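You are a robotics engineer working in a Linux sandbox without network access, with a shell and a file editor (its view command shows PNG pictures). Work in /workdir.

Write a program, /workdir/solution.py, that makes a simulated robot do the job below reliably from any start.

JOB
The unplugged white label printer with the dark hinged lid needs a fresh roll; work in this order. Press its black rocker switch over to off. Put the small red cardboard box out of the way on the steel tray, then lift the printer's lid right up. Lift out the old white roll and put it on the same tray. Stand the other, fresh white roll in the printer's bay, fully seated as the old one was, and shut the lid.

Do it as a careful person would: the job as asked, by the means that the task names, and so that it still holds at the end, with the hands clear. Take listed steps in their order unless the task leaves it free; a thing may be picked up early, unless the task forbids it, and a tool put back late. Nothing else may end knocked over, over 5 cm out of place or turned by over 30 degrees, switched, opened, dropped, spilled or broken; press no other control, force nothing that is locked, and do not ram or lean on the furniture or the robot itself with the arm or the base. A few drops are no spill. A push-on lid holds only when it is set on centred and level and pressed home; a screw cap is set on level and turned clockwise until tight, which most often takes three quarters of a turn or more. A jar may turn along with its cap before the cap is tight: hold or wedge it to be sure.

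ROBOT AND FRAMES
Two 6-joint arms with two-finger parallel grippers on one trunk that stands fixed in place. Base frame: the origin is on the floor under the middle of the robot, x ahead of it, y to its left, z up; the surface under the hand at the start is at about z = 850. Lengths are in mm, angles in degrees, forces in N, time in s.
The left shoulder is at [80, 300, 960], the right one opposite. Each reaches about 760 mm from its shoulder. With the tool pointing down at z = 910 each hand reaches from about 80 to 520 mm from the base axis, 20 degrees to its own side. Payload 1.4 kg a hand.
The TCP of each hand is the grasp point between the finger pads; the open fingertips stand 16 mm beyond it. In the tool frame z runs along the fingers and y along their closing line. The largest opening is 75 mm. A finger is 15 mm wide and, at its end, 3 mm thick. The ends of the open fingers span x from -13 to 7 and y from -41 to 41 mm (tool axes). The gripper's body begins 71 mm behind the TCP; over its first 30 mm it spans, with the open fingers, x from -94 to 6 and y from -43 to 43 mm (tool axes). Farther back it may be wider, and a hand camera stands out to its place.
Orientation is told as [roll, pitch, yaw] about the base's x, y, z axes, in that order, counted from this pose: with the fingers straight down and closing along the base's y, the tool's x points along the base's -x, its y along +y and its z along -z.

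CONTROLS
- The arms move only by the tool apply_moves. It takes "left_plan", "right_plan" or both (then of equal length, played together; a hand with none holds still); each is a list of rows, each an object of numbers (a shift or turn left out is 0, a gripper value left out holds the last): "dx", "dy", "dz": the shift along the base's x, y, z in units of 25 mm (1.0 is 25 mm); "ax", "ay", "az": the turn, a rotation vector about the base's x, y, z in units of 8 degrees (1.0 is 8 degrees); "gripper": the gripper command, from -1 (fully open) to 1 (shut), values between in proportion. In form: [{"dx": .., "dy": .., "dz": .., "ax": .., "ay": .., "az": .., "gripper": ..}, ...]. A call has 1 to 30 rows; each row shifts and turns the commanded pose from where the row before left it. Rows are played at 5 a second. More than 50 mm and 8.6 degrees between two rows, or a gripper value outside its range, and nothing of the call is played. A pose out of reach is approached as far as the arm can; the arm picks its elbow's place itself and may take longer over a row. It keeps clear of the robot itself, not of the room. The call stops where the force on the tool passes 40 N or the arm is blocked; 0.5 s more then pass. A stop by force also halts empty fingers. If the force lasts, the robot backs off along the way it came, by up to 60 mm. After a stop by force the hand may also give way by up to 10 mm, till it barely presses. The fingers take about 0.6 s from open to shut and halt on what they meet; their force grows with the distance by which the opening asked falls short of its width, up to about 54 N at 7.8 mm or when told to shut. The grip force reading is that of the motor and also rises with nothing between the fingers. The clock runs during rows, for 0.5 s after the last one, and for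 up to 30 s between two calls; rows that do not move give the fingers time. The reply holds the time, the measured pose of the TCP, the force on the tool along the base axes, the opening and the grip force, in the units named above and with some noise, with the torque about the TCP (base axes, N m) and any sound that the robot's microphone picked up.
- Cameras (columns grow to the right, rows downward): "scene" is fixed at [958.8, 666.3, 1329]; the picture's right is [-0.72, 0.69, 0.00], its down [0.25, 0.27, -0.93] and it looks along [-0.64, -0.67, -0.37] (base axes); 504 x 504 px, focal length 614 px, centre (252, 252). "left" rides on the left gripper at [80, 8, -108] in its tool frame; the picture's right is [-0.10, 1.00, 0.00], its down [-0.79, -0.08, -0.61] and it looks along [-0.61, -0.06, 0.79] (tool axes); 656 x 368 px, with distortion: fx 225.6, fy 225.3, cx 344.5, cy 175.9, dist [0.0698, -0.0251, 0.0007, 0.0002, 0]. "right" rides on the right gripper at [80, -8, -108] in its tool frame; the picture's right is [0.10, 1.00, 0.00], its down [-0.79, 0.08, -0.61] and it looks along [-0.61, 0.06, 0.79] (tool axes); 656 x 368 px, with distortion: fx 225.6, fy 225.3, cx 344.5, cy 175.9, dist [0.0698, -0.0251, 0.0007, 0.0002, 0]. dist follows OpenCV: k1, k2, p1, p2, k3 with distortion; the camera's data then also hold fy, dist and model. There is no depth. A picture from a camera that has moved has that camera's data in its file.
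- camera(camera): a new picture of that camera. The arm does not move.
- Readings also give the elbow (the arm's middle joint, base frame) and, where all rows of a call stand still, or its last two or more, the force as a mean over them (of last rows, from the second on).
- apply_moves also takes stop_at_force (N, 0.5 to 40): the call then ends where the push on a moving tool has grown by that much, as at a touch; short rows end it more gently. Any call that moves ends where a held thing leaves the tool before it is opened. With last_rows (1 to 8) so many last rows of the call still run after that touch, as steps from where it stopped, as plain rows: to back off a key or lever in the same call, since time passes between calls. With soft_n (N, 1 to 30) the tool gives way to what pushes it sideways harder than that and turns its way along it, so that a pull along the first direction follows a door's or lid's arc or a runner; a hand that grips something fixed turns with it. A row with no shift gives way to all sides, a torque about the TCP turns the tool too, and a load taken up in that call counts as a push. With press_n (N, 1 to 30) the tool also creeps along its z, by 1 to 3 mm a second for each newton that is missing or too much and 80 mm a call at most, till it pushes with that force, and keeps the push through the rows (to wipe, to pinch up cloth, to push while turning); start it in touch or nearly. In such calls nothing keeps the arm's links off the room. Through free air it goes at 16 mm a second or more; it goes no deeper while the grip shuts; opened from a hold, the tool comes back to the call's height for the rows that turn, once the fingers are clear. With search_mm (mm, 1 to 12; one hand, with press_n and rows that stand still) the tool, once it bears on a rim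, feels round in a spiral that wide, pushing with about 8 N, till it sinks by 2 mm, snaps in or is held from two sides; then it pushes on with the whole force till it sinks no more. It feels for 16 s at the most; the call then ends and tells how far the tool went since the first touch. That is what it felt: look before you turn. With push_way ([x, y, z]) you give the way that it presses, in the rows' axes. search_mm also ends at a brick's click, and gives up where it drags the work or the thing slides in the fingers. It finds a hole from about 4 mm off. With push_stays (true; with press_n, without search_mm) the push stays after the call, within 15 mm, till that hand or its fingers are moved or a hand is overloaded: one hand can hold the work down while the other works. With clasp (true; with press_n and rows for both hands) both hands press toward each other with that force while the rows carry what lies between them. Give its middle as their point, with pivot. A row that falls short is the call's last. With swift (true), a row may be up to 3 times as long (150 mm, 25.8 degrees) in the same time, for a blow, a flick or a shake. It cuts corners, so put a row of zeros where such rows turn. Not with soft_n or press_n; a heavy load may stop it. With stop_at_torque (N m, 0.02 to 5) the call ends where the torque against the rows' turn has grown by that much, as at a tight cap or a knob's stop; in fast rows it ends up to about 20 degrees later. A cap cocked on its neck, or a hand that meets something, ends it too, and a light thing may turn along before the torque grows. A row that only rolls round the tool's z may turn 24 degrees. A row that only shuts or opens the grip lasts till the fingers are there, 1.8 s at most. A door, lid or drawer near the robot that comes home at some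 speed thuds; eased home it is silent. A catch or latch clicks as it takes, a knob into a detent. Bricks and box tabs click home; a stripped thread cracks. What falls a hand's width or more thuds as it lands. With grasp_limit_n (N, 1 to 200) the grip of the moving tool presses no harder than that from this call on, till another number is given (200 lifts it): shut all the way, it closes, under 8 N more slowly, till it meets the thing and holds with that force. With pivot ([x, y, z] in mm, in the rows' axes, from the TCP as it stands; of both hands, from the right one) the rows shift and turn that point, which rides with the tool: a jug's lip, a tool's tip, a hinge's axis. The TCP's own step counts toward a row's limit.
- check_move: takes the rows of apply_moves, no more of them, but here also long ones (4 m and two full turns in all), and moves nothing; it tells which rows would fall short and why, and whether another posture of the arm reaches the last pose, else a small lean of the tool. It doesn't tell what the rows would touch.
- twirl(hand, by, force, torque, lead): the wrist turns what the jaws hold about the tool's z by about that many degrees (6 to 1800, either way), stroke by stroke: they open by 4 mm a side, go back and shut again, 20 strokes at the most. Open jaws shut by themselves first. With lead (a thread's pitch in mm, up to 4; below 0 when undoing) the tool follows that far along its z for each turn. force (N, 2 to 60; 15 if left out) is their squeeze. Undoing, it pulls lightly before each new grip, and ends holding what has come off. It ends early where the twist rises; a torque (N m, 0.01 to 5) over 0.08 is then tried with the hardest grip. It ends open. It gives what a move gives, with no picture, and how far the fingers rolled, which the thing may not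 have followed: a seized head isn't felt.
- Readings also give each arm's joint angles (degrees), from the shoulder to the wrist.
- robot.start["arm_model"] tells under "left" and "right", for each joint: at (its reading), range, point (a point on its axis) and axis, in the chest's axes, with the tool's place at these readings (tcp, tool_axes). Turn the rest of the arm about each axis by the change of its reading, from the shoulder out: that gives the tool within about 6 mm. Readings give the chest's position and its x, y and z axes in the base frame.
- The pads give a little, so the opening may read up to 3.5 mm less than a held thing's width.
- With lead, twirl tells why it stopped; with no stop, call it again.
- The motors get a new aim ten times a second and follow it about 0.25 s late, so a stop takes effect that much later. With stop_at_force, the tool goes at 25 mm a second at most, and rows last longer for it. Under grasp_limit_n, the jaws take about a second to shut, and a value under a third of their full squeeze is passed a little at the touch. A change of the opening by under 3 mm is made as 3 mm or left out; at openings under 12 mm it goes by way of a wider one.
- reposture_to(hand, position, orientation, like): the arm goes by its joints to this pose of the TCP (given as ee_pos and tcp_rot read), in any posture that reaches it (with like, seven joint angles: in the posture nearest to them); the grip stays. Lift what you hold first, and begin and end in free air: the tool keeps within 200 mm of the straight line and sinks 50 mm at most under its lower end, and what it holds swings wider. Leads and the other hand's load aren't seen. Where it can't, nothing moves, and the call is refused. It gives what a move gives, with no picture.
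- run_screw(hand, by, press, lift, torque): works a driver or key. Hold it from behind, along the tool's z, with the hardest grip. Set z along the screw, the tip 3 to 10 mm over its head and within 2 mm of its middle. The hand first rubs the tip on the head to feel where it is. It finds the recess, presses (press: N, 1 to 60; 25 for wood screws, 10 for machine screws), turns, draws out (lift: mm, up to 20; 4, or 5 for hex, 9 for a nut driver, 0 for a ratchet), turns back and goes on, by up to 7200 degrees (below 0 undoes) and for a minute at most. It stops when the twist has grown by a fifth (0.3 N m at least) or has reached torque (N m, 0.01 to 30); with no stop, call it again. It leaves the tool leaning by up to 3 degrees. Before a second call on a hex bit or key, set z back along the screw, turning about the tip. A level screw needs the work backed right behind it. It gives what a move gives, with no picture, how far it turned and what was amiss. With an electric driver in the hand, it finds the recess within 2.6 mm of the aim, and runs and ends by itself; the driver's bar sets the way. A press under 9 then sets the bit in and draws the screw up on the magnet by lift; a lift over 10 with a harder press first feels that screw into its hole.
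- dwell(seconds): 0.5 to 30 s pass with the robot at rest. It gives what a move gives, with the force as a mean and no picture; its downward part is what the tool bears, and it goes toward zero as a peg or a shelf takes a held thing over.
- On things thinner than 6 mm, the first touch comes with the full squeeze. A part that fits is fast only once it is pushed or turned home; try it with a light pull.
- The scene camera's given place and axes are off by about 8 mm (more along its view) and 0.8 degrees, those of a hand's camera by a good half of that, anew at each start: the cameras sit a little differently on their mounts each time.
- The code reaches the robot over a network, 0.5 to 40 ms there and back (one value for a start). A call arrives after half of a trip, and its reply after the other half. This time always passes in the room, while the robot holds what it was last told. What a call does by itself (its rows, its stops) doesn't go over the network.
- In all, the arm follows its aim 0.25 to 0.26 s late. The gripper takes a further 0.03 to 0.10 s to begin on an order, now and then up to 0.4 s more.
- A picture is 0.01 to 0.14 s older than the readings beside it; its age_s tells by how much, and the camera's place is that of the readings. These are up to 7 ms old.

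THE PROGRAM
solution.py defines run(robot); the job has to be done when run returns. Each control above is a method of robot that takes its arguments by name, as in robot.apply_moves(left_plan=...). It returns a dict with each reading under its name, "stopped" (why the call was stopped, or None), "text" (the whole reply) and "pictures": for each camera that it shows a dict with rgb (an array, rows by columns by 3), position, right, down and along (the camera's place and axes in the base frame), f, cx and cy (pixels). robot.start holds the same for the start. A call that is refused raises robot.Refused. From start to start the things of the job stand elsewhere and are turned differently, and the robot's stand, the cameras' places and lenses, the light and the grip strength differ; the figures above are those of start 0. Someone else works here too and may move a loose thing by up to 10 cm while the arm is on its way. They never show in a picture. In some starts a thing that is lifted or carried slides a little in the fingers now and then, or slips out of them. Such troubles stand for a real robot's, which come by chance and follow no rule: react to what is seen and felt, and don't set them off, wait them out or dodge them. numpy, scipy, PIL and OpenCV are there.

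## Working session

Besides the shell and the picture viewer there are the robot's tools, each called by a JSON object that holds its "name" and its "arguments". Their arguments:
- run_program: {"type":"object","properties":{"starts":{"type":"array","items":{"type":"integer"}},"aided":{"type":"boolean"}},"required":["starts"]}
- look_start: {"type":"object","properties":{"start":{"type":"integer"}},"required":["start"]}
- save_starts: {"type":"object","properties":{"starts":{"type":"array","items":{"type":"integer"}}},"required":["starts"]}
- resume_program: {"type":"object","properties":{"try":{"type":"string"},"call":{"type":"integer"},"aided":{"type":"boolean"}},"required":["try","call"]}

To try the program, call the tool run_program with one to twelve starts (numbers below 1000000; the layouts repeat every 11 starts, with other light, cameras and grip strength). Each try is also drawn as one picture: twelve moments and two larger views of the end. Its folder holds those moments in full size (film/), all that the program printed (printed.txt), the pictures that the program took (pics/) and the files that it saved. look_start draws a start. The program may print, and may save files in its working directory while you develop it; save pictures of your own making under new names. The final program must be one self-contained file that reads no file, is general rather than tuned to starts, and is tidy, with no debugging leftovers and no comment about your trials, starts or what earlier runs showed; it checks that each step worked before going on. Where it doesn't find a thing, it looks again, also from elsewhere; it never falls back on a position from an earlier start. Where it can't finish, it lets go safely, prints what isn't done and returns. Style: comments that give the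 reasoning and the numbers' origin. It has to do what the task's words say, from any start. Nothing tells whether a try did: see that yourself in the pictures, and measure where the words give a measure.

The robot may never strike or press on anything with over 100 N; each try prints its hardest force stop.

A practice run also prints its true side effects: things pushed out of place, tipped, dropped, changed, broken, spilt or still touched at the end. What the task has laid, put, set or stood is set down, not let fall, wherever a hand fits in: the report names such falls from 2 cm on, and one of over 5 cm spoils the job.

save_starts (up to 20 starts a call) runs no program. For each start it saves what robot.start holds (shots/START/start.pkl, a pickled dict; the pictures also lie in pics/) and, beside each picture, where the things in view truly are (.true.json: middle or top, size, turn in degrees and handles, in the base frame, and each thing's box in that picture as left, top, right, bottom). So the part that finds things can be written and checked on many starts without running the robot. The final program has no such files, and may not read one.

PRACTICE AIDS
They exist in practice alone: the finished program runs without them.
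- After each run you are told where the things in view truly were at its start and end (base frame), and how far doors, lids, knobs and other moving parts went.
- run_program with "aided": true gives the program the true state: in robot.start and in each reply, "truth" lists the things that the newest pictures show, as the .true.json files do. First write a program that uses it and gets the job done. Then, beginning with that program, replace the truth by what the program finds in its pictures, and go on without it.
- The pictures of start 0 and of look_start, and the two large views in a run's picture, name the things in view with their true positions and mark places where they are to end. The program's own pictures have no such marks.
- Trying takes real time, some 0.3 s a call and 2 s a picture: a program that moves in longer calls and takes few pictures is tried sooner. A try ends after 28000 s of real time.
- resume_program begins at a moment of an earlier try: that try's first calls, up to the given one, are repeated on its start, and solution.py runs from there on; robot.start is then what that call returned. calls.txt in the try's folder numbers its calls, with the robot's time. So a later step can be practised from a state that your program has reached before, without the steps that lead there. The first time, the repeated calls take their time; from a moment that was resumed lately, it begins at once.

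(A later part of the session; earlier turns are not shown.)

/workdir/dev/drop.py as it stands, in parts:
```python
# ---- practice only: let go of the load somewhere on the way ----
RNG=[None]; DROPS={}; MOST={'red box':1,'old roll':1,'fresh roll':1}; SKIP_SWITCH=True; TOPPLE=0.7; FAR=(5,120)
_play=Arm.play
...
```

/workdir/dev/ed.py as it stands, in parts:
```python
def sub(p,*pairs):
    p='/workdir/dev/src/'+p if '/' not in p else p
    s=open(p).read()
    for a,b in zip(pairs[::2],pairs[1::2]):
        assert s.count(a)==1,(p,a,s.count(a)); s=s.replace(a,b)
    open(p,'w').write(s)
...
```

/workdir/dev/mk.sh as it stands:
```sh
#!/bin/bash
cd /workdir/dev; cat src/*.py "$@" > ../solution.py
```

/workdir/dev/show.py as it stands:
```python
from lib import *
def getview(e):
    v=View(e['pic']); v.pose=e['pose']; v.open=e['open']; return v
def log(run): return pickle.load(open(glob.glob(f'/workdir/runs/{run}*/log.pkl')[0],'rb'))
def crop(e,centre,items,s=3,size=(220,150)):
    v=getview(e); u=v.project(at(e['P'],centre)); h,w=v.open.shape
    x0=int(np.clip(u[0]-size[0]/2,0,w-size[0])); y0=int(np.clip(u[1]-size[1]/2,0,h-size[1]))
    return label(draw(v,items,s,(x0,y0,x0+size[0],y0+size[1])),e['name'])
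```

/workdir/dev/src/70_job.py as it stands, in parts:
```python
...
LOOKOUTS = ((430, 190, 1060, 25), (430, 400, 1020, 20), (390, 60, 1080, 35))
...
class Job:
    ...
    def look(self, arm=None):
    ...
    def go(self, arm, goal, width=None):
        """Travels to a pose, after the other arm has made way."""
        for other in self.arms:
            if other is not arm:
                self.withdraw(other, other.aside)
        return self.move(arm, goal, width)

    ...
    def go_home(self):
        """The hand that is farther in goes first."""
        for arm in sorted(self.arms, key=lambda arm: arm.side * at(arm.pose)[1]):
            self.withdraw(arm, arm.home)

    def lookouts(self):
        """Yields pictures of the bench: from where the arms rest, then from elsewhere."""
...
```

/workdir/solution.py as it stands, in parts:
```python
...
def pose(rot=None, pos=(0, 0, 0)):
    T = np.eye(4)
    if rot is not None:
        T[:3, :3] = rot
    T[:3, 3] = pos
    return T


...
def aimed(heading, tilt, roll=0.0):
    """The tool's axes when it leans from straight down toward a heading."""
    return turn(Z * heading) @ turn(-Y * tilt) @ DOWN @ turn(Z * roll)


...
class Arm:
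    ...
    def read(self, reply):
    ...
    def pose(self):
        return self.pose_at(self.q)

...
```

```bash
cd /workdir/dev; cat src/70_job.py; cat sm.sh ed.py v.py
```

```text
# ---------------------------------------------------------------------------
# The job.
# ---------------------------------------------------------------------------
TRIES = 6
UPRIGHT = [(0, 0)]
# Further places to look from (x, y to the arm's own side, z, tilt), all well over the things.
LOOKOUTS = ((430, 190, 1060, 25), (430, 400, 1020, 20), (390, 60, 1080, 35))


def jumped(a, b):
    """Whether two poses differ by more than the errors of aim explain."""
    d, w = gap(a, b)
    return norm(d) > 20 or norm(w) > 12


def rests(thing, spots, leans, tip=0):
    """A thing's poses on some spots: in each lean, tipped from it to either side, at every heading."""
    leans = [thing.resting(a, b + c) for a, b in leans for c in {-tip, tip}]
    return np.reshape([turns(spot, 10) @ lean for spot in spots for lean in leans], (-1, 4, 4))


class Job:
    def __init__(self, robot):
        self.left, self.right = self.arms = [Arm(robot, "left"), Arm(robot, "right")]
        self.box, self.old, self.fresh = things = [red_box(), label_roll("old roll"), label_roll("fresh roll")]
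        self.world = World(robot, self.arms, things)
        self.seen = []    # the things in the newest picture
        self.views = []   # the pictures of the last search for a fallen thing

    # ----- Looking and going -----

    def look(self, arm=None):
        world = self.world
        view = world.look(arm)
        if world.known and self.box.pose is None:
            # The box is in the lid's way and the old roll under it; pictures have to bear that out.
            self.box.expect(world.printer @ shift(0, 57, LID_TOP))
            self.old.expect(world.printer @ shift(BAY))
        self.seen = notice(world, view) if world.known else []
        return view

    def go(self, arm, goal, width=None):
        """Travels to a pose, after the other arm has made way."""
        for other in self.arms:
            if other is not arm:
                self.withdraw(other, other.aside)
        return self.move(arm, goal, width)

    def move(self, arm, goal, width=None):
        points = np.vstack([hand_points(w) for w in {arm.width, width} - {None}])
        if arm.load:
            corners = at(inv(arm.hold), arm.load.shape[0].corners)
            points = np.r_[points, np.c_[corners, np.full(len(corners), 3)]]
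        return travel(arm, goal, points, self.world.obstacles(arm.load), width=width)

    def withdraw(self, arm, rest):
        if norm(gap(arm.pose, rest)[0]) > 40:
            self.move(arm, rest, None if arm.load else OPEN)   # shut fingers would be in the camera's way

    def go_home(self):
        """The hand that is farther in goes first."""
        for arm in sorted(self.arms, key=lambda arm: arm.side * at(arm.pose)[1]):
            self.withdraw(arm, arm.home)

    def lookouts(self):
        """Yields pictures of the bench: from where the arms rest, then from elsewhere."""
        self.go_home()
        for arm in (self.right, None, self.left):
            yield self.look(arm)
        for x, y, z, tilt in LOOKOUTS:
            for arm in self.arms:
                self.go(arm, pose(aimed(0, tilt), (x, y * arm.side, z)))
                yield self.look(arm)

    def find(self, thing):
        """Looks till the thing is seen: as and near where it was, then anyhow and anywhere."""
        if thing in self.seen or not (thing.lost or thing.askew) and any(thing in self.seen for _ in self.lookouts()):
            return
        thing.lost, self.views = True, []
        for view in self.lookouts():
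            self.views.append(view)
            T = see_fallen(self.world, self.views, thing) if len(self.views) in (3, 5, 9) else None
            if T is not None:
                thing.found(T)
                return
        raise Trouble(f"the {thing.name} is not to be seen")

    def find_tray(self):
        """A whole tray scores about 1.4, and other things up to 0.6."""
        world, views = self.world, []
        for view in self.lookouts():
            views = views[-2:] + [view]
            if len(views) == 3 and world.known:
                for each in views:
                    each.pose = each.place(world.state)
                score, T = see_tray(world, views)
                if score > 0.85:
                    world.tray = T
                    return
        raise Trouble(f"the {'tray' if world.known else 'printer'} is not to be seen")

    def survey(self):
        for arm in self.arms:
            arm.line(shift(60 * Z) @ arm.pose, 25)
        self.find_tray()

    def approach(self, arm, goal, width, shows):
        """Comes to goal(0) by way of goal(HOVER), taking new aim on the way.
        Gives up if the picture from there fails `shows`, or if the goal has jumped."""
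        far = vantage(self.world, arm, goal(HOVER), width)
        if far is not None and norm(gap(arm.pose, goal(HOVER))[0]) > 60:
            self.go(arm, far, width)
            before = goal(0)
            self.look(arm)
            if jumped(before, goal(0)):
                return False
        self.go(arm, goal(HOVER), width)
        stood = arm.pose
        for back, nearer in ((HOVER, CLOSE), (CLOSE, 0)):
            shown = shows(self.look(arm)) or back < HOVER
            if not shown or jumped(arm.pose, goal(back)):
                if back < HOVER:
                    arm.line(stood)
                return False
            if norm(gap(arm.pose, goal(back))[0]) > 4:
                arm.line(goal(back))
            arm.line(goal(nearer), 4 + nearer / 3)
        if arm.settle(goal(0)) > 4:
            arm.line(stood)
            return False
        return True

    # ----- The switch -----

    def switch_off(self):
        world = self.world
        for _ in range(TRIES):
            arm, touch = plan_press(world)

            def over(height):
                return world.printer @ PANEL @ shift(height * Z) @ touch

            if not self.approach(arm, lambda back: over(back + 7), 0, lambda view: view.anchored):
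                continue
            # The rocker snaps over after 3 mm; the rest allows for the aim's error and the arm's give.
            for depth in (1, 4, 7, 10):
                arm.line(over(-depth), 4, free=False)
                clicked = "click" in arm.reply["text"]
                if clicked:
                    break
            arm.line(over(HOVER + 7))
            angle = see_rocker(world, self.look(arm)) or 0
            if angle < (3 if clicked else -3):
                return
        raise Trouble("the switch did not go over")

    # ----- The lid -----

    def read_lid(self, view):
        """Seen from the tab, the lid's angle is good to 2 degrees; its outline then scores 0.5 or more."""
        angle, score = see_lid(self.world, view)
        if score > 0.4:
            self.world.lid = float(np.clip(angle, 0, LID_OPEN))
        return score > 0.4

    def swing_lid(self, target):
        """Leads the tab between the fingers, unclamped, so that the printer is not dragged."""
        world = self.world
        for _ in range(TRIES):
            arm, cage = plan_cage(world)

            def tool(angle, back=0.0):
                return world.printer @ swung(angle) @ cage @ shift(-back * Z)

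            if not self.approach(arm, lambda back: tool(world.lid, back), UNCAGED,
                                 lambda view: self.read_lid(view) or view.anchored):
                continue
            arm.grip(CAGE)
            end = target + (OVERSWING if target else -OVERSWING)
            stops = [world.lid, (world.lid + target) / 2, 0.92 * target + 0.08 * world.lid, end]
            for a, b in zip(stops, stops[1:]):
                arc = [tool(a + (b - a) * t) for t in pacing(abs(b - a), 1.2 if b == end else 4)]
                moved = arm.play(arm.joints(np.array(arc)), free=False)
                reached = min(np.arange(LID_OPEN + 1), key=lambda angle: norm(gap(arm.pose, tool(angle))[0]))
                world.lid = float(reached)
                if not moved or abs(reached - b) > 10:
                    break
                if b != end:
                    self.look(arm)
            arm.line(tool(world.lid), 4, free=False)
            arm.grip(UNCAGED)
            arm.line(tool(world.lid, HOVER))
            told = self.read_lid(self.look(arm)) or any(map(self.read_lid, self.lookouts()))
            if told and abs(world.lid - target) <= (5 if target else 3):
                return
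        raise Trouble("the lid did not follow")

    # ----- Carrying -----

    def holds(self, arm):
        """Whether the load is still between the fingers; if not, it may have fallen anywhere."""
        if abs(arm.width - arm.load.width) > 6:
            thing, arm.load = arm.load, None
            thing.expect(arm.pose @ inv(arm.hold), lost=True)
            arm.grip(thing.opening)
            self.seen = []
        return arm.load is not None

    def pick(self, arm, thing, grasp):
        thing.width = thing.across(grasp[:3, 1])
        if not self.approach(arm, lambda back: backed(thing.pose @ grasp, back), thing.opening, lambda view: thing in self.seen):
            return False
        arm.relax()
        arm.grip(0, grasp_limit_n=thing.squeeze)
        if abs(arm.width - thing.width) > 4:
            self.let_go(arm, thing)
            return False
        # The fingers centre it on their closing line.
        arm.load, arm.hold = thing, inv(thing.pose) @ arm.pose
        arm.hold = arm.hold @ shift(Y * at(inv(arm.hold), thing.middle)[1])
        lifted = shift(thing.lift * Z) @ arm.pose
        arm.line(lifted, 8) and arm.settle(lifted, 4)
        return self.holds(arm)

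    def put(self, arm, thing, targets):
        """Sets the load down at the best of the poses that targets() gives. It
        lets go only where it meets the surface at about the height expected."""
        world = self.world
        for attempt in range(TRIES):
            poses = targets()
            target = poses[handling(world, arm, thing, poses @ arm.hold).argmax()]
            self.go(arm, shift(thing.lift * Z) @ target @ arm.hold)
            for _ in range(2):
                if not self.holds(arm):
                    return False
                view = self.look(arm)
                fit = see_load(arm, view)
                if fit.match > 0.55 and fit.count > 15:
                    arm.hold = inv(fit.pose) @ arm.pose
                if attempt == 0 and inside(world.tray, at(target), TRAY_HALF) and not tray_stays(world, view):
                    self.find_tray()
                    missed = True
                    break
                poses = targets()
                misses = [norm(d) + norm(w) / 5 for d, w in (gap(target, T) for T in poses)]
                target, missed = poses[np.argmin(misses)], min(misses) > 20
                over = shift(thing.lift * Z) @ target @ arm.hold
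                steady = norm(gap(arm.pose, over)[0]) < 8
                if missed or arm.settle(over, 1.5) < 4 and steady:
                    break
            if missed or norm(gap(arm.pose, over)[0]) > 8:
                continue
            above = arm.lower(target @ arm.hold)
            if not self.holds(arm):
                return False
            # The bay's rim is 21 mm over its floor, and the tray's 23.
            if above < (8 if inside(world.printer, at(target), 105) else 15):
                thing.expect(target)
                thing.lost = thing.askew   # it will tip or roll
                self.let_go(arm, thing)
                return True
            arm.line(over, 8)
        raise Trouble(f"the {thing.name} finds no rest")

    def let_go(self, arm, thing):
        arm.grip(thing.opening)
        arm.load = None
        arm.play(legs(arm, [backed(arm.pose, back) for back in (CLOSE, HOVER)], 12))
        self.look(arm)

    def bring(self, thing, places, refuges, arrived):
        """Finds, takes and sets down a thing, till pictures show that it has arrived."""
        world, set_down = self.world, False
        for _ in range(2 * TRIES):
            self.find(thing)
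            if set_down and arrived():
                return
            # Where a thing can wait for the other hand or a new grasp.
            stop = (0, 57, LID_TOP) if world.lid < 10 else BAY if thing is self.old else None
            plan = not thing.askew and plan_move(world, thing, places, stop) or plan_rescue(world, thing, refuges())
            if not plan:
                break
            arm, grasp, targets = plan
            set_down = self.pick(arm, thing, grasp) and self.put(arm, thing, targets)
        if thing.lost or not arrived():
            raise Trouble(f"no hand gets the {thing.name} where it belongs")

    def to_tray(self, thing):
        world = self.world

        def places(leans=UPRIGHT, tip=0):
            """Spots 55 mm or more inside the tray's walls, and clear of what lies there."""
            spots = at(world.tray, grid((-34, 0, 34), (-72, -45, 45, 72), (TRAY_FLOOR,)))
            others = [at(other.pose, other.middle) for other in world.things if other is not thing and other.pose is not None]
            return rests(thing, [spot for spot in spots if all(norm(spot - other) > 75 for other in others)], leans, tip)

        def refuges():
            """What has fallen is better left flat or upright, but may lie on its side, and may tip onto that."""
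            side = grid((-90, 90), (0, 180)) if thing is self.box else [(0, -90), (0, 90)]
            return [(partial(places, leans, tip), against + tip / 150)
                    for leans, against in ((UPRIGHT, 0), ([(0, 180)], 0.05), (side, 0.3)) for tip in (0, 15, 30)]

        self.bring(thing, places, refuges, lambda: inside(world.tray, at(thing.pose, thing.middle), TRAY_HALF - 8))

    def to_bay(self, roll):
        world = self.world

        def refuges():
            """A fallen roll is stood up on the bench first. It rights itself from a lean
            of under 50 degrees; if no hand can turn it that far, it is laid down handier."""
            spots = free_spots(world, self.views, at(roll.pose))
            stands = [(partial(rests, roll, spots, UPRIGHT, tip), tip / 100) for tip in (0, 14, 28)]
            lying = rests(roll, spots, [(0, -90)])
            handy = np.max([handling(world, arm, roll, lying @ roll.grasp(-40)) for arm in self.arms], 0) > 0.5
            spins = turns(0 * Z, 180) @ np.array([about(Y * lean, roll.middle) for lean in (0, -15, 15)])[:, None]
            return stands + [(lambda: (lying[handy][:, None, None] @ spins).reshape(-1, 4, 4), 0.7)]

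        def seated():
            return not roll.askew and (abs(at(inv(world.printer), at(roll.pose)) - BAY) < (12, 12, 5)).all()

        self.bring(roll, lambda: world.printer @ turns(BAY, 5), refuges, seated)

    def give_up(self):
        """Sets down whatever is held, right where it is, and clears the hands."""
        for arm in self.arms:
            if arm.load:
                for _ in range(8):
                    if arm.lower(shift(-20 * Z) @ arm.pose) > -12:
                        break
                arm.load.expect(arm.pose @ inv(arm.hold))
                self.let_go(arm, arm.load)
        self.go_home()


def run(robot):
    job = Job(robot)
    steps = [("find the printer and the tray", job.survey),
             ("switch the printer off", job.switch_off),
             ("put the box on the tray", lambda: job.to_tray(job.box)),
             ("lift the lid", lambda: job.swing_lid(LID_OPEN)),
             ("put the old roll on the tray", lambda: job.to_tray(job.old)),
             ("stand the fresh roll in the bay", lambda: job.to_bay(job.fresh)),
             ("shut the lid", lambda: job.swing_lid(0)),
             ("clear the hands", job.go_home)]
    for done, (_, step) in enumerate(steps):
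        try:
            step()
        except (Trouble, robot.Refused) as trouble:
            print(f"Stopped: {trouble}. Not done: " + "; ".join(name for name, _ in steps[done:]) + ".")
            try:
                job.give_up()
            except (Trouble, robot.Refused) as trouble:
                print(f"The hands stay where they are: {trouble}.")
            return
    print("Done: the printer is off and shut, with the fresh roll in it.")
#!/bin/bash
# summary of the notable lines of traces
for d in "$@"; do echo "--- $d"; grep -E "DROP|TOPPLE|fallen|lower|reply|False|plan|  lid|rocker|  load|  tray|approach - " /workdir/runs/$d/trace.txt | cut -c1-${W:-140}; done
def sub(p,*pairs):
    p='/workdir/dev/src/'+p if '/' not in p else p
    s=open(p).read()
    for a,b in zip(pairs[::2],pairs[1::2]):
        assert s.count(a)==1,(p,a,s.count(a)); s=s.replace(a,b)
    open(p,'w').write(s)
def between(p,a,b,new):
    p='/workdir/dev/src/'+p
    s=open(p).read(); i=s.index(a); j=s.index(b,i) if b else len(s); open(p,'w').write(s[:i]+new+s[j:])
from show import *
# v.py run idx... : log pictures with outlines
run=sys.argv[1]; L=log(run); ims=[]; s=float(os.environ.get('S',1))
for i in map(int,sys.argv[2:]):
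    e=L[i]; v=getview(e); items=[]
    if os.environ.get('O','1')=='1':
        items=[(PRINTER+plain(LID,swung(e['lid'])),e['P'])]+[(BOX if n=='red box' else ROLL,T) for n,T in e['things'].items() if T is not None]
    im=draw(v,items,s) if s==int(s) else cv2.resize(draw(v,items,2),None,fx=s/2,fy=s/2,interpolation=cv2.INTER_AREA)
    ims.append(label(im,e['name']))
sheet(ims,'/tmp/v.png',int(os.environ.get('C',2)))
```

```bash
cd /workdir/dev; python - <<'E'
from ed import *
sub('70_job.py',
'''        self.views = []   # the pictures of the last search for a fallen thing''','''        self.views = []   # the pictures of the last look round''',
'''        self.go_home()
        for arm in (self.right, None, self.left):
            yield self.look(arm)
        for x, y, z, tilt in LOOKOUTS:
            for arm in self.arms:
                self.go(arm, pose(aimed(0, tilt), (x, y * arm.side, z)))
                yield self.look(arm)
''','''        self.go_home()
        self.views = []
        for arm, place in [(self.right, None), (None, None), (self.left, None), *itertools.product(self.arms, LOOKOUTS)]:
            pass
''')
sub('70_job.py','''        for arm, place in [(self.right, None), (None, None), (self.left, None), *itertools.product(self.arms, LOOKOUTS)]:
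            pass
''','''        for arm in (self.right, None, self.left):
            self.views.append(self.look(arm))
            yield self.views[-1]
        for (x, y, z, tilt), arm in itertools.product(LOOKOUTS, self.arms):
            self.go(arm, pose(aimed(0, tilt), (x, y * arm.side, z)))
            self.views.append(self.look(arm))
            yield self.views[-1]
''',
'''        thing.lost, self.views = True, []
        for view in self.lookouts():
            self.views.append(view)
''','''        thing.lost = True
        for _ in self.lookouts():
''',
'''        world, views = self.world, []
        for view in self.lookouts():
            views = views[-2:] + [view]
            if len(views) == 3 and world.known:
                for each in views:
                    each.pose = each.place(world.state)
''','''        world = self.world
        for _ in self.lookouts():
            views = self.views[-3:]
            if len(views) == 3 and world.known:
                for view in views:
                    view.pose = view.place(world.state)
''')
E
sed -i "s/MOST={'red box':1,/MOST={'red box':0,/" drop.py; ./mk.sh dbg.py drop.py; python -c "import ast;ast.parse(open('/workdir/solution.py').read())"
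```

```text
(no output)
```

{"name": "run_program", "arguments": {"starts": [0,3,6,7,9,2], "aided": true}}

```text
start 0: the program ran to its end; ended at 401 s after 203 calls; force stops 0; side effects: none; picture: runs/018_start0/film.png
truly, at the start (base frame, mm): label printer power switch middle [562.0, -127.0, 888.0], turned to 7.0 degrees (shut -7.0, open 7.0); spare parts box middle [513.0, 5.0, 984.0], turned 111.0 degrees; steel tray middle [501.0, 279.0, 862.0], turned -175.0 degrees; label printer lid middle [520.0, 13.0, 959.0], turned to -0.0 degrees (shut 0.0, open 100.0); label roll middle [515.0, -196.0, 873.0], turned -174.0 degrees; label roll bay top [520.0, 15.0, 909.0], turned 0.0 degrees; label printer print key middle [528.0, -133.0, 882.0], slid to -0.0 (shut 0.0, open 3.0); label printer middle [520.0, -40.0, 890.0], turned 0.0 degrees; label printer cord middle [544.0, 108.0, 890.0]; green-capped vial middle [706.0, -328.0, 869.0], turned -99.0 degrees; yellow-capped vial middle [706.0, -356.0, 869.0], turned -86.0 degrees; red vial rack middle [720.0, -300.0, 858.0], turned -90.0 degrees; label drawer middle [674.0, -240.0, 721.0], slid to 0.0 (shut 0.0, open 458.0); crimp-top vial middle [706.0, -128.0, 869.0], turned -90.0 degrees; white-capped microtube middle [706.0, -478.0, 873.0], turned -103.0 degrees; crimp-top vial middle [706.0, -100.0, 869.0], turned -90.0 degrees
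truly, at the end (base frame, mm): label printer power switch middle [562.0, -127.0, 888.0], turned to 7.0 degrees (shut -7.0, open 7.0); spare parts box middle [468.0, 228.0, 861.0], turned 170.0 degrees; steel tray middle [501.0, 279.0, 862.0], turned -175.0 degrees; label printer lid middle [520.0, 13.0, 959.0], turned to -0.0 degrees (shut 0.0, open 100.0); label roll middle [526.0, 325.0, 875.0], turned -158.0 degrees; label roll bay top [520.0, 15.0, 909.0], turned 0.0 degrees; label printer print key middle [528.0, -133.0, 882.0], slid to -0.0 (shut 0.0, open 3.0); label printer cord middle [544.0, 108.0, 890.0]; label printer middle [520.0, -40.0, 890.0], turned 0.0 degrees; label printer plug middle [620.0, 110.0, 872.0], turned -89.0 degrees; green-capped vial middle [706.0, -300.0, 869.0], turned -94.0 degrees; green-capped vial middle [706.0, -272.0, 869.0], turned -81.0 degrees; green-capped vial middle [706.0, -328.0, 869.0], turned -99.0 degrees; green-capped vial middle [706.0, -244.0, 869.0], turned -105.0 degrees; yellow-capped vial middle [706.0, -356.0, 869.0], turned -86.0 degrees; tablet dish middle [705.0, 380.0, 857.0], turned -90.0 degrees
truly, parts that move: label printer power switch turns from -7 (shut) to 7 (open) degrees: 7 at the start, 7 to 7 on the way, 7 at the end; label printer lid turns from 0 (shut) to 100 (open) degrees: -0 at the start, -0 to 100 on the way, -0 at the end; label printer print key slides from 0 (shut) to 3 (open) mm: -0 at the start, -0 to -0 on the way, -0 at the end; label drawer slides from 0 (shut) to 458 (open) mm: 0 at the start, 0 to 0 on the way, 0 at the end; vial drawer slides from 0 (shut) to 458 (open) mm: 0 at the start, 0 to 0 on the way, 0 at the end; filter drawer slides from 0 (shut) to 458 (open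) mm: 0 at the start, 0 to 0 on the way, 0 at the end; analytical balance tare button slides from 0 (shut) to 2 (open) mm: -0 at the start, -0 to -0 on the way, -0 at the end; analytical balance side door slides from 0 (shut) to 108 (open) mm: 0 at the start, 0 to 0 on the way, 0 at the end
Done: the printer is off and shut, with the fresh roll in it.

start 3: the program ran to its end; ended at 275 s after 101 calls; force stops 0; side effects: label roll on the floor; label roll was dropped, not set down; picture: runs/018_start3/film.png
truly, at the start (base frame, mm): label printer power switch middle [562.0, -177.0, 888.0], turned to 7.0 degrees (shut -7.0, open 7.0); spare parts box middle [530.0, -28.0, 984.0], turned -41.0 degrees; steel tray middle [509.0, 250.0, 862.0], turned 153.0 degrees; label printer lid middle [520.0, -37.0, 959.0], turned to -0.0 degrees (shut 0.0, open 100.0); label roll middle [557.0, -283.0, 873.0], turned -164.0 degrees; label roll bay top [520.0, -35.0, 909.0], turned 0.0 degrees; label printer print key middle [528.0, -183.0, 882.0], slid to -0.0 (shut 0.0, open 3.0); label printer middle [520.0, -90.0, 890.0], turned 0.0 degrees; label printer cord middle [544.0, 59.0, 888.0]; green-capped vial middle [706.0, -294.0, 869.0], turned -105.0 degrees; tablet dish middle [705.0, 330.0, 857.0], turned -90.0 degrees; label drawer middle [674.0, -290.0, 721.0], slid to 0.0 (shut 0.0, open 458.0); vial drawer middle [674.0, 270.0, 721.0], slid to 0.0 (shut 0.0, open 458.0); red vial rack middle [720.0, -350.0, 858.0], turned -90.0 degrees; label printer plug middle [620.0, 60.0, 872.0], turned -89.0 degrees; crimp-top vial middle [706.0, -178.0, 869.0], turned -90.0 degrees
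truly, at the end (base frame, mm): label printer power switch middle [562.0, -177.0, 888.0], turned to 7.0 degrees (shut -7.0, open 7.0); spare parts box middle [460.0, 225.0, 861.0], turned -11.0 degrees; steel tray middle [509.0, 250.0, 862.0], turned 153.0 degrees; label printer lid middle [520.0, 48.0, 976.0], turned to 100.0 degrees (shut 0.0, open 100.0); label roll middle [460.0, -98.0, 23.0], turned 39.0 degrees; label roll middle [557.0, -283.0, 873.0], turned -164.0 degrees; label roll bay top [520.0, -35.0, 909.0], turned 0.0 degrees; label printer print key middle [528.0, -183.0, 882.0], slid to -0.0 (shut 0.0, open 3.0); label printer middle [520.0, -90.0, 890.0], turned 0.0 degrees; label printer cord middle [544.0, 59.0, 888.0]; label printer plug middle [620.0, 60.0, 872.0], turned -89.0 degrees; green-capped vial middle [706.0, -294.0, 869.0], turned -105.0 degrees; green-capped vial middle [706.0, -322.0, 869.0], turned -81.0 degrees; green-capped vial middle [706.0, -350.0, 869.0], turned -94.0 degrees; tablet dish middle [705.0, 330.0, 857.0], turned -90.0 degrees; green-capped vial middle [706.0, -378.0, 869.0], turned -99.0 degrees
truly, parts that move: label printer power switch turns from -7 (shut) to 7 (open) degrees: 7 at the start, 7 to 7 on the way, 7 at the end; label printer lid turns from 0 (shut) to 100 (open) degrees: -0 at the start, -0 to 100 on the way, 100 at the end; label printer print key slides from 0 (shut) to 3 (open) mm: -0 at the start, -0 to -0 on the way, -0 at the end; label drawer slides from 0 (shut) to 458 (open) mm: 0 at the start, 0 to 0 on the way, 0 at the end; vial drawer slides from 0 (shut) to 458 (open) mm: 0 at the start, 0 to 0 on the way, 0 at the end; filter drawer slides from 0 (shut) to 458 (open) mm: 0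 at the start, 0 to 0 on the way, 0 at the end; analytical balance tare button slides from 0 (shut) to 2 (open) mm: -0 at the start, -0 to -0 on the way, -0 at the end
Stopped: the old roll is not to be seen. Not done: put the old roll on the tray; stand the fresh roll in the bay; shut the lid; clear the hands.

start 6: the program ran to its end; ended at 444 s after 218 calls; force stops 0; side effects: none; picture: runs/018_start6/film.png
truly, at the start (base frame, mm): label printer power switch middle [612.0, -177.0, 888.0], turned to 7.0 degrees (shut -7.0, open 7.0); spare parts box middle [582.0, -20.0, 984.0], turned -46.0 degrees; steel tray middle [555.0, 207.0, 862.0], turned -92.0 degrees; label printer lid middle [570.0, -37.0, 959.0], turned to -0.0 degrees (shut 0.0, open 100.0); label roll middle [586.0, -273.0, 873.0], turned 126.0 degrees; label roll bay top [570.0, -35.0, 909.0], turned 0.0 degrees; label printer print key middle [578.0, -183.0, 882.0], slid to -0.0 (shut 0.0, open 3.0); label printer middle [570.0, -90.0, 890.0], turned 0.0 degrees; label printer cord middle [594.0, 58.0, 890.0]; tablet middle [748.0, 316.0, 857.0], turned -46.0 degrees; tablet middle [748.0, 342.0, 857.0], turned 53.0 degrees; tablet dish middle [755.0, 330.0, 857.0], turned -90.0 degrees; green-capped vial middle [756.0, -294.0, 869.0], turned -105.0 degrees; label printer plug middle [670.0, 60.0, 872.0], turned -89.0 degrees; vial drawer middle [724.0, 270.0, 721.0], slid to 0.0 (shut 0.0, open 458.0); tablet middle [762.0, 329.0, 857.0], turned 36.0 degrees
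truly, at the end (base frame, mm): label printer power switch middle [611.0, -177.0, 888.0], turned to 7.0 degrees (shut -7.0, open 7.0); spare parts box middle [621.0, 204.0, 861.0], turned -9.0 degrees; steel tray middle [552.0, 208.0, 862.0], turned -91.0 degrees; label printer lid middle [570.0, -36.0, 959.0], turned to -0.0 degrees (shut 0.0, open 100.0); label roll middle [514.0, 203.0, 875.0], turned 66.0 degrees; label roll middle [574.0, -34.0, 932.0], turned 143.0 degrees; label roll bay top [570.0, -34.0, 909.0], turned 0.0 degrees; label printer print key middle [577.0, -182.0, 882.0], slid to -0.0 (shut 0.0, open 3.0); label printer middle [570.0, -89.0, 890.0], turned 0.0 degrees; label printer cord middle [594.0, 59.0, 890.0]; label printer plug middle [670.0, 60.0, 872.0], turned -89.0 degrees; green-capped vial middle [756.0, -294.0, 869.0], turned -105.0 degrees; green-capped vial middle [756.0, -322.0, 869.0], turned -81.0 degrees; tablet middle [748.0, 316.0, 857.0], turned -46.0 degrees; green-capped vial middle [756.0, -350.0, 869.0], turned -94.0 degrees; tablet middle [748.0, 342.0, 857.0], turned 53.0 degrees
truly, parts that move: label printer power switch turns from -7 (shut) to 7 (open) degrees: 7 at the start, 7 to 7 on the way, 7 at the end; label printer lid turns from 0 (shut) to 100 (open) degrees: -0 at the start, -0 to 100 on the way, -0 at the end; label printer print key slides from 0 (shut) to 3 (open) mm: -0 at the start, -0 to -0 on the way, -0 at the end; vial drawer slides from 0 (shut) to 458 (open) mm: 0 at the start, 0 to 0 on the way, 0 at the end; label drawer slides from 0 (shut) to 458 (open) mm: 0 at the start, 0 to 0 on the way, 0 at the end
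solution.py:1735: RuntimeWarning: invalid value encountered in arccos
  wrap(G,'plan_rescue',lambda r,b,w,th,*a:say('plan rescue',th.name,r and (r[0].name,desc(th.pose@r[1]),r[1][:3,1],sorted(set(np.degrees(np.arccos(r[2]()[:,2,2])).round().tolist()))),f'{time.time()-b:.0f}s'),lambda *a:time.time())
Done: the printer is off and shut, with the fresh roll in it.

start 7: the program ran to its end; ended at 284 s after 102 calls; force stops 0; side effects: label roll was dropped, not set down; label roll was let fall 86 cm into its place; picture: runs/018_start7/film.png
truly, at the start (base frame, mm): label printer power switch middle [512.0, -127.0, 888.0], turned to 7.0 degrees (shut -7.0, open 7.0); spare parts box middle [485.0, 26.0, 984.0], turned -107.0 degrees; steel tray middle [453.0, 266.0, 862.0], turned 89.0 degrees; label printer lid middle [470.0, 13.0, 959.0], turned to -0.0 degrees (shut 0.0, open 100.0); label roll middle [474.0, 23.0, 932.0], turned 114.0 degrees; label roll middle [538.0, -268.0, 873.0], turned 122.0 degrees; label roll bay top [470.0, 15.0, 909.0], turned 0.0 degrees; label printer print key middle [478.0, -133.0, 882.0], slid to -0.0 (shut 0.0, open 3.0); label printer cord middle [494.0, 108.0, 890.0]; label printer plug middle [570.0, 110.0, 872.0], turned -89.0 degrees; green-capped vial middle [656.0, -300.0, 869.0], turned -94.0 degrees; green-capped vial middle [656.0, -272.0, 869.0], turned -81.0 degrees; green-capped vial middle [656.0, -328.0, 869.0], turned -99.0 degrees; green-capped vial middle [656.0, -244.0, 869.0], turned -105.0 degrees; tablet dish middle [655.0, 380.0, 857.0], turned -90.0 degrees; red vial rack middle [670.0, -300.0, 858.0], turned -90.0 degrees
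truly, at the end (base frame, mm): label printer power switch middle [512.0, -127.0, 888.0], turned to 7.0 degrees (shut -7.0, open 7.0); spare parts box middle [382.0, 238.0, 861.0], turned -120.0 degrees; steel tray middle [453.0, 266.0, 862.0], turned 89.0 degrees; label printer lid middle [470.0, 98.0, 976.0], turned to 100.0 degrees (shut 0.0, open 100.0); label roll middle [538.0, -268.0, 873.0], turned 122.0 degrees; label roll bay top [470.0, 15.0, 909.0], turned 0.0 degrees; label printer print key middle [478.0, -133.0, 882.0], slid to -0.0 (shut 0.0, open 3.0); label printer cord middle [494.0, 108.0, 890.0]; label printer plug middle [570.0, 110.0, 872.0], turned -89.0 degrees; label printer middle [470.0, -40.0, 890.0], turned 0.0 degrees; green-capped vial middle [656.0, -300.0, 869.0], turned -94.0 degrees; green-capped vial middle [656.0, -328.0, 869.0], turned -99.0 degrees; green-capped vial middle [656.0, -272.0, 869.0], turned -81.0 degrees; tablet middle [648.0, 392.0, 857.0], turned 53.0 degrees; yellow-capped vial middle [656.0, -356.0, 869.0], turned -86.0 degrees; green-capped vial middle [656.0, -244.0, 869.0], turned -105.0 degrees
truly, parts that move: label printer power switch turns from -7 (shut) to 7 (open) degrees: 7 at the start, 7 to 7 on the way, 7 at the end; label printer lid turns from 0 (shut) to 100 (open) degrees: -0 at the start, -0 to 100 on the way, 100 at the end; label printer print key slides from 0 (shut) to 3 (open) mm: -0 at the start, -0 to -0 on the way, -0 at the end; vial drawer slides from 0 (shut) to 458 (open) mm: 0 at the start, 0 to 0 on the way, 0 at the end; filter drawer slides from 0 (shut) to 458 (open) mm: 0 at the start, 0 to 0 on the way, 0 at the end; analytical balance tare button slides from 0 (shut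) to 2 (open) mm: -0 at the start, -0 to -0 on the way, -0 at the end
Stopped: the old roll is not to be seen. Not done: put the old roll on the tray; stand the fresh roll in the bay; shut the lid; clear the hands.

start 9: the program ran to its end; ended at 127 s after 91 calls; force stops 0; side effects: none; picture: runs/018_start9/film.png
truly, at the start (base frame, mm): label printer power switch middle [562.0, -177.0, 888.0], turned to 7.0 degrees (shut -7.0, open 7.0); spare parts box middle [542.0, -30.0, 984.0], turned -71.0 degrees; steel tray middle [520.0, 230.0, 862.0], turned 0.0 degrees; label printer lid middle [520.0, -37.0, 959.0], turned to -0.0 degrees (shut 0.0, open 100.0); label roll middle [615.0, -343.0, 873.0], turned 175.0 degrees; label roll bay top [520.0, -35.0, 909.0], turned 0.0 degrees; label printer print key middle [528.0, -183.0, 882.0], slid to -0.0 (shut 0.0, open 3.0); label printer middle [520.0, -90.0, 890.0], turned 0.0 degrees; label printer cord middle [544.0, 59.0, 889.0]; green-capped vial middle [706.0, -294.0, 869.0], turned -105.0 degrees; tablet dish middle [705.0, 330.0, 857.0], turned -90.0 degrees; green-capped vial middle [706.0, -322.0, 869.0], turned -81.0 degrees; green-capped vial middle [706.0, -350.0, 869.0], turned -94.0 degrees; green-capped vial middle [706.0, -378.0, 869.0], turned -99.0 degrees; label drawer middle [674.0, -290.0, 721.0], slid to 0.0 (shut 0.0, open 458.0); vial drawer middle [674.0, 270.0, 721.0], slid to 0.0 (shut 0.0, open 458.0)
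truly, at the end (base frame, mm): label printer power switch middle [562.0, -177.0, 888.0], turned to 7.0 degrees (shut -7.0, open 7.0); spare parts box middle [537.0, -20.0, 984.0], turned -42.0 degrees; steel tray middle [520.0, 230.0, 862.0], turned 0.0 degrees; label printer lid middle [520.0, -37.0, 959.0], turned to -0.0 degrees (shut 0.0, open 100.0); label roll middle [615.0, -343.0, 873.0], turned 175.0 degrees; label roll bay top [520.0, -35.0, 909.0], turned 0.0 degrees; label printer print key middle [528.0, -183.0, 882.0], slid to -0.0 (shut 0.0, open 3.0); label printer middle [520.0, -90.0, 890.0], turned 0.0 degrees; label printer cord middle [544.0, 59.0, 889.0]; green-capped vial middle [706.0, -294.0, 869.0], turned -105.0 degrees; green-capped vial middle [706.0, -322.0, 869.0], turned -81.0 degrees; label printer plug middle [620.0, 60.0, 872.0], turned -89.0 degrees; green-capped vial middle [706.0, -350.0, 869.0], turned -94.0 degrees; tablet dish middle [705.0, 330.0, 857.0], turned -90.0 degrees; green-capped vial middle [706.0, -378.0, 869.0], turned -99.0 degrees; yellow-capped vial middle [706.0, -406.0, 869.0], turned -86.0 degrees
truly, parts that move: label printer power switch turns from -7 (shut) to 7 (open) degrees: 7 at the start, 7 to 7 on the way, 7 at the end; label printer lid turns from 0 (shut) to 100 (open) degrees: -0 at the start, -0 to -0 on the way, -0 at the end; label printer print key slides from 0 (shut) to 3 (open) mm: -0 at the start, -0 to -0 on the way, -0 at the end; label drawer slides from 0 (shut) to 458 (open) mm: 0 at the start, 0 to 0 on the way, 0 at the end; vial drawer slides from 0 (shut) to 458 (open) mm: 0 at the start, 0 to 0 on the way, 0 at the end
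Stopped: the red box finds no rest. Not done: put the box on the tray; lift the lid; put the old roll on the tray; stand the fresh roll in the bay; shut the lid; clear the hands.

start 2: the program ran to its end; ended at 405 s after 206 calls; force stops 0; side effects: none; picture: runs/018_start2/film.png
truly, at the start (base frame, mm): label printer power switch middle [562.0, -227.0, 888.0], turned to 7.0 degrees (shut -7.0, open 7.0); spare parts box middle [504.0, -96.0, 984.0], turned 23.0 degrees; steel tray middle [468.0, 160.0, 862.0], turned 179.0 degrees; label printer lid middle [520.0, -87.0, 959.0], turned to -0.0 degrees (shut 0.0, open 100.0); label roll middle [593.0, -299.0, 873.0], turned 176.0 degrees; label roll bay top [520.0, -85.0, 909.0], turned 0.0 degrees; label printer print key middle [528.0, -233.0, 882.0], slid to -0.0 (shut 0.0, open 3.0); label printer middle [520.0, -140.0, 890.0], turned 0.0 degrees; tablet middle [698.0, 292.0, 857.0], turned 53.0 degrees; tablet middle [698.0, 266.0, 857.0], turned -46.0 degrees; tablet dish middle [705.0, 280.0, 857.0], turned -90.0 degrees; crimp-top vial middle [706.0, -228.0, 869.0], turned -90.0 degrees; tablet middle [712.0, 279.0, 857.0], turned 36.0 degrees; label drawer middle [674.0, -340.0, 721.0], slid to 0.0 (shut 0.0, open 458.0); crimp-top vial middle [706.0, -200.0, 869.0], turned -90.0 degrees; label printer cord middle [544.0, 8.0, 890.0]
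truly, at the end (base frame, mm): label printer power switch middle [562.0, -227.0, 888.0], turned to 7.0 degrees (shut -7.0, open 7.0); spare parts box middle [471.0, 91.0, 861.0], turned 40.0 degrees; steel tray middle [468.0, 160.0, 862.0], turned 179.0 degrees; label printer lid middle [520.0, -87.0, 959.0], turned to -0.0 degrees (shut 0.0, open 100.0); label roll middle [435.0, 206.0, 875.0], turned -96.0 degrees; label roll middle [524.0, -85.0, 932.0], turned -118.0 degrees; label printer print key middle [528.0, -233.0, 882.0], slid to -0.0 (shut 0.0, open 3.0); label printer middle [520.0, -140.0, 890.0], turned 0.0 degrees; label printer cord middle [544.0, 8.0, 890.0]; tablet middle [698.0, 292.0, 857.0], turned 53.0 degrees; tablet middle [698.0, 266.0, 857.0], turned -46.0 degrees; tablet dish middle [705.0, 280.0, 857.0], turned -90.0 degrees; green-capped vial middle [706.0, -344.0, 869.0], turned -105.0 degrees; tablet middle [712.0, 279.0, 857.0], turned 36.0 degrees; green-capped vial middle [706.0, -372.0, 869.0], turned -81.0 degrees; crimp-top vial middle [706.0, -228.0, 869.0], turned -90.0 degrees
truly, parts that move: label printer power switch turns from -7 (shut) to 7 (open) degrees: 7 at the start, 6.9 to 7 on the way, 7 at the end; label printer lid turns from 0 (shut) to 100 (open) degrees: -0 at the start, -0 to 100 on the way, -0 at the end; label printer print key slides from 0 (shut) to 3 (open) mm: -0 at the start, -0 to -0 on the way, -0 at the end; label drawer slides from 0 (shut) to 458 (open) mm: 0 at the start, 0 to 0 on the way, 0 at the end; vial drawer slides from 0 (shut) to 458 (open) mm: 0 at the start, 0 to 0 on the way, 0 at the end
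Done: the printer is off and shut, with the fresh roll in it.
```

```bash
cd /workdir/dev; W=170 ./sm.sh 018_start9 018_start0 018_start3 018_start7 | grep -v reply
```

```text
--- 018_start9
[7]   tray 1.39 [528. 240. 850.] 0
[9] plan red box ('left', '[544.1 -16.2 992.9] h-71 t54 r0', 2)
[12] look 5 left approach - [0. 0. 0.] P [524.8 -86.5  -0.2]
[14] look 6 left approach - [0. 0. 0.] P [524.8 -86.5  -0.2] red box [537.7 -48.8 979.9] -70
[14] == approach False
[14] == pick False
[14] plan red box ('left', '[536.  -44.  997.8] h-70 t58 r0', 2)
[16] look 7 left approach - [0. 0. 0.] P [524.8 -86.5  -0.2] red box [536.5 -43.9 983.6] -70
[19] look 8 left approach - [0. 0. 0.] P [524.8 -86.5  -0.2]
[27]   load 0.91 42 [-0.6  1.   0.4] [ 0.2 -0.4 -0.3]
[34] lower left 10.7 [ 2.9 -2.9 11.1] [-0.1  0.2 -0.7]
[37]   load 0.91 42 [-0.   0.   0.2] [ 0.  -0.   0.1]
[42] lower left 10.6 [ 4.3 -2.  11.4] [-2.7  1.7 -2. ]
[45]   load 0.93 43 [ 0.  -0.   0.2] [-0. -0.  0.]
[52] lower left 10.5 [ 2.7 -2.  12.2] [-3.4  2.5 -1.4]
[55]   load 0.91 42 [-0.2  0.3  0.1] [-0.2 -0.  -0. ]
[63] lower left 11.2 [ 4.5 -3.6 11.8] [ 2.9 -1.2  1.6]
[66]   load 0.91 42 [ 0.3 -0.4  0.1] [ 0.1 -0.   0.1]
[71] lower left 11.5 [ 2.2 -1.8 13.2] [-3.5  2.6 -2.8]
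[74]   load 0.93 43 [0.  0.  0.1] [-0.1 -0.1  0.1]
[79] lower left 10.9 [ 3.1 -3.2 12.9] [ 0.7 -0.3 -0.1]
[86] lower left 9.0 [ 3.8 -2.8  9.3] [-1.7  1.3 -1.8]
--- 018_start0
[7]   tray 1.28 [500. 280. 850.] 6
[8] plan red box ('left', '[506.3   9.4 996.1] h-64 t46 r0', 432)
[16] look 6 left approach - [0. 0. 0.] P [521.8 -38.8   0.1] red box [516.5   4.5 972.8] -69
[26]   load 0.95 49 [-0.2 -0.3 -9.2] [1.5 8.5 0.2]
[35] lower left 0.6 [ 1.4 -1.2  1. ] [ 1.1 -0.8  0.3]
[42]   lid 0.0 0.9
[44]   lid 1.0 0.75
[56]   lid 99.0 0.84
[59] plan old roll ('left', '[514.   13.3 950.7] h10 t46 r-0', 216)
[75] DROP old roll [ 400.1    5.  1049.1]
[76] == put False
[81]   fallen old roll 3 (array([410.1,   0.3, 872.3]), array([-0.1, -0. , 10. ])) [([468.0, 228.0, 861.0], 0), ([407.0, 1.0, 873.0], 0), ([515.0, -196.0, 873.0], 0)] 13s
[81] plan old roll ('left', '[408.    1.9 891.6] h-38 t26 r0', 216)
[96]   load 0.69 52 [ 0.2 -0.3  0.6] [-0.  -0.4  0. ]
[104] lower left 1.1 [ 1.1 -0.2  2. ] [7.5 1.5 0.8]
[110] plan fresh roll ('right', '[ 516.9 -196.2  891.2] h15 t42 r-0', 72)
[126] DROP fresh roll [ 513.8 -179.7  937.4]
[127] == put False
[132]   fallen fresh roll 3 (array([ 508.8, -193.7,  873.5]), array([-0.,  0., 10.])) [([468.0, 228.0, 861.0], 0), ([526.0, 325.0, 875.0], 0), ([511.0, -192.0, 873.0], 0)
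[132] plan fresh roll ('right', '[ 505.2 -194.6  892.4] h14 t38 r-0', 72)
[144] == pick False
[149]   fallen fresh roll 3 (array([ 506.6, -193.6,  873. ]), array([ 0., -0., 10.])) [([468.0, 228.0, 861.0], 0), ([526.0, 325.0, 875.0], 0), ([511.0, -191.0, 873.0], 0)
[149] plan fresh roll ('right', '[ 503.  -194.4  891.9] h13 t38 r-0', 72)
[165]   load 0.81 59 [-1.   0.   0.8] [ 0.4 -0.6 -0.1]
[175] lower right 1.1 [1.9 1.2 3.5] [ 0.5 -1.  -0.4]
[183] look 46 left approach - [0. 0. 0.] P [515.8 -41.8  -0.5] fresh roll [520.4  15.2 910.4]
[183]   lid 100.0 0.91
[185] look 47 left approach - [0. 0. 0.] P [515.8 -41.8  -0.5] fresh roll [524.5  12.2 909.7]
[185]   lid 100.0 0.88
[201]   lid 1.0 0.88
--- 018_start3
[7]   tray 1.48 [508. 252. 850.] 153
[7] plan red box ('left', '[525.3 -20.6 995.2] h-41 t46 r0', 432)
[25]   load 1.0 55 [ 0.4 -0.3  0.7] [-0.8 -0.8  0.3]
[33] lower left 0.2 [ 2.3 -0.8  0.2] [-2.1 -0.3 -0.3]
[39]   lid 0.0 0.96
[42]   lid 0.0 0.91
[55]   lid 99.0 0.87
[58] plan old roll ('left', '[513.2 -35.  949.8] h10 t54 r0', 216)
[75] DROP old roll [ 423.3  -43.7 1036.8]
[76] == put False
[81]   fallen old roll 3 None [([460.0, 225.0, 861.0], 0), ([460.0, -98.0, 23.0], 0), ([557.0, -283.0, 873.0], 0)] 14s
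[87]   fallen old roll 5 None [([460.0, 225.0, 861.0], 0), ([557.0, -283.0, 873.0], 0)] 30s
[99]   fallen old roll 9 None [([460.0, 225.0, 861.0], 0), ([557.0, -283.0, 873.0], 0)] 35s
--- 018_start7
[7]   tray 1.1 [452. 272. 850.] 90
[8] plan red box ('right', '[488.6  35.6 993.9] h74 t46 r0', 432)
[13] look 5 right approach - [0. 0. 0.] P [471.  -33.9   0.6] red box [486.   30.6 978.1] 73
[16] look 6 right approach - [0. 0. 0.] P [471.  -33.9   0.6] red box [485.7  29.8 979. ] 73
[26]   load 0.96 48 [0.4 1.  0.1] [ 1.3 -0.8 -0.5]
[34] lower right 6.7 [2.  6.7 8.4] [-2.7 -3.2 -0.7]
[42]   lid 1.0 0.51
[44]   lid 0.0 0.46
[58]   lid 100.0 0.9
[61] plan old roll ('left', '[469.3  26.8 952.2] h29 t46 r0', 216)
[76] DROP old roll [395.2  21.9 999.3]
[77] == put False
[82]   fallen old roll 3 None [([382.0, 238.0, 861.0], 0), ([538.0, -268.0, 873.0], 0)] 16s
[88]   fallen old roll 5 None [([382.0, 238.0, 861.0], 0), ([538.0, -268.0, 873.0], 0)] 20s
[100]   fallen old roll 9 None [([382.0, 238.0, 861.0], 0), ([538.0, -268.0, 873.0], 0)] 32s
```

```bash
cd /workdir/dev; head -70 ../runs/018_start9/trace.txt | cut -c1-200; python v.py 018_start9 0 1 2 3 4 5 6 7 8 9
```

```text
[3] travel right [ 350. -300. 1030.] h0 t15 r0 err [ 0.3 -1.3 -0.2] t 5.5
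[4] travel left [ 350.  300. 1030.] h0 t15 r0 err [-1.3  0.9 -0.8] t 7.3
[5] look 0 right lookouts A [-522.9   87.8    0.8] P [532.5 -96.2  -2.8]
[6] look 1 scene lookouts A  P [523.8 -87.5  -0.1] red box [544.5 -20.8 974.4] -72 fresh roll [ 620.6 -343.4  849.8]
[7] look 2 left lookouts A [-4.3 -7.7  3.4] P [525.  -86.4  -0.2]
[7]   tray 1.39 [528. 240. 850.] 0
[8] look 3 right lookouts A [ 0.4  0.  -0. ] P [524.7 -86.4  -0.2] fresh roll [ 623.1 -341.9  850. ]
[9] look 4 scene lookouts A  P [524.8 -86.5  -0.2] red box [545.6 -20.8 974.4] -71 fresh roll [ 621.3 -342.3  849.9]
[9] plan red box ('left', '[544.1 -16.2 992.9] h-71 t54 r0', 2)
[10] travel right [ 265.1 -505.1 1030. ] h-45 t15 r0 err [2.4 0.3 1.7] t 22.5
[11] travel left [ 505.    99.4 1032.9] h-71 t42 r0 err [ 2.2 -1.   4.9] t 26.3
[12] look 5 left approach - [0. 0. 0.] P [524.8 -86.5  -0.2]
[13] travel left [ 529.8   25.9 1050.1] h-71 t54 r0 err [-2.2  0.2 -0.7] t 28.5
[14] look 6 left approach - [0. 0. 0.] P [524.8 -86.5  -0.2] red box [537.7 -48.8 979.9] -70
[14] == approach False
[14] == pick False
[14] plan red box ('left', '[536.  -44.  997.8] h-70 t58 r0', 2)
[15] travel left [ 519.8   -0.2 1064.4] h-70 t58 r0 err [-0.9 -0.4 -3.7] t 37.0
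[16] look 7 left approach - [0. 0. 0.] P [524.8 -86.5  -0.2] red box [536.5 -43.9 983.6] -70
[19] look 8 left approach - [0. 0. 0.] P [524.8 -86.5  -0.2]
[22] settle left [-1.1 -0.1 -1.5] -> [ 0.6 -0.1  0.1] 22
[22] == approach True
[24] grip left 0 34.3 [-0.3 -0.2  0.1]
[25] settle left [ 0.3 -0.1 -1.3] -> [ 0.3 -0.1 -1.3] 25
[25] == pick True
[26] travel left [ 521.3  -26.3 1012.8] h-40 t58 r-0 err [-0.4  1.2 -3.4] t 52.1
[27] look 9 left put - [0. 0. 0.] P [524.8 -86.5  -0.2]
[27]   load 0.91 42 [-0.6  1.   0.4] [ 0.2 -0.4 -0.3]
[29] settle left [-1.   2.2 -3.1] -> [-0.1  0.   0.1] 29
[30]      step [ 0.   0.3 -0.7] [-0.3 -0.9  1.9]
[31]      step [0.4 0.4 1.2] [ 0.6 -0.6  1.9]
[32]      step [ 1.6 -0.9  5.8] [ 0.2 -0.6  2.7]
[33]      step [ 2.9 -2.4  8.7] [1.5 0.9 3.6]
[34] lower left 10.7 [ 2.9 -2.9 11.1] [-0.1  0.2 -0.7]
[36] travel left [ 521.9  -27.3 1012.5] h-40 t58 r-1 err [-0.1  0.1  1. ] t 62.0
[37] look 10 left put - [0. 0. 0.] P [524.8 -86.5  -0.2]
[37]   load 0.91 42 [-0.   0.   0.2] [ 0.  -0.   0.1]
[37] settle left [-0.1  0.1  1.1] -> [-0.1  0.1  1.1] 37
[38]      step [-0.9 -0.6  0.6] [ 0.2 -0.8  2. ]
[39]      step [0.2 0.  2.3] [0.1 0.2 1.6]
[40]      step [ 2.2 -0.1  6.9] [ 0.6 -1.   2.3]
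[41]      step [ 3.9 -1.9  8.6] [ 3.4 -0.6  4.6]
[42] lower left 10.6 [ 4.3 -2.  11.4] [-2.7  1.7 -2. ]
[44] travel left [ 521.9  -27.3 1012.3] h-40 t58 r-1 err [-0.8 -1.1  1.6] t 70.3
[45] look 11 left put - [0. 0. 0.] P [524.8 -86.5  -0.2]
[45]   load 0.93 43 [ 0.  -0.   0.2] [-0. -0.  0.]
[47] settle left [-0.8 -1.1  1.7] -> [ 0.1 -0.4  0.7] 47
[48]      step [-0.4 -0.  -1.2] [ 3.3 -2.8  0.5]
[49]      step [0.  0.5 2.2] [ 1.  -0.3  2.8]
[50]      step [ 1.1 -0.9  6.8] [0.7 0.4 2.9]
[51]      step [ 3.3 -2.   8.5] [-3.3  2.2  1.5]
[52] lower left 10.5 [ 2.7 -2.  12.2] [-3.4  2.5 -1.4]
[54] travel left [ 521.9  -27.3 1012.1] h-40 t58 r-1 err [-1.3  0.5 -1.3] t 80.5
[55] look 12 left put - [0. 0. 0.] P [524.8 -86.5  -0.2]
[55]   load 0.91 42 [-0.2  0.3  0.1] [-0.2 -0.  -0. ]
[57] settle left [-1.5  0.9 -1.1] -> [0.7 0.3 0.5] 57
[58]      step [0.4 0.2 1.3] [ 4.2 -3.   1.9]
[59]      step [-0.6 -0.7  2.1] [0.7 0.5 2. ]
[60]      step [ 1.6 -1.6  5.9] [ 0.8 -1.   3.2]
[61]      step [ 3.5 -2.6  8.2] [ 1.8 -0.3  3.5]
[62]      step [ 4.  -3.3 12.2] [ 2.1 -1.1  4.5]
[63] lower left 11.2 [ 4.5 -3.6 11.8] [ 2.9 -1.2  1.6]
[65] travel left [ 522.1  -27.7 1012. ] h-40 t58 r-0 err [ 0.4 -0.3  0.5] t 92.4
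[66] look 13 left put - [0. 0. 0.] P [524.8 -86.5  -0.2]
[66]   load 0.91 42 [ 0.3 -0.4  0.1] [ 0.1 -0.   0.1]
[66] settle left [ 0.7 -0.8  0.6] -> [ 0.7 -0.8  0.6] 66
[67]      step [ 0.9 -0.2  3.1] [ 3.4 -3.4  1.8]
[68]      step [-0.2  0.1  3. ] [-0.3  0.7  1.4]
[69]      step [ 0.6 -0.7  6.9] [0.6 0.  3.2]
[70]      step [ 2.8 -2.2  9.5] [ 0.9 -0.1  2. ]
```

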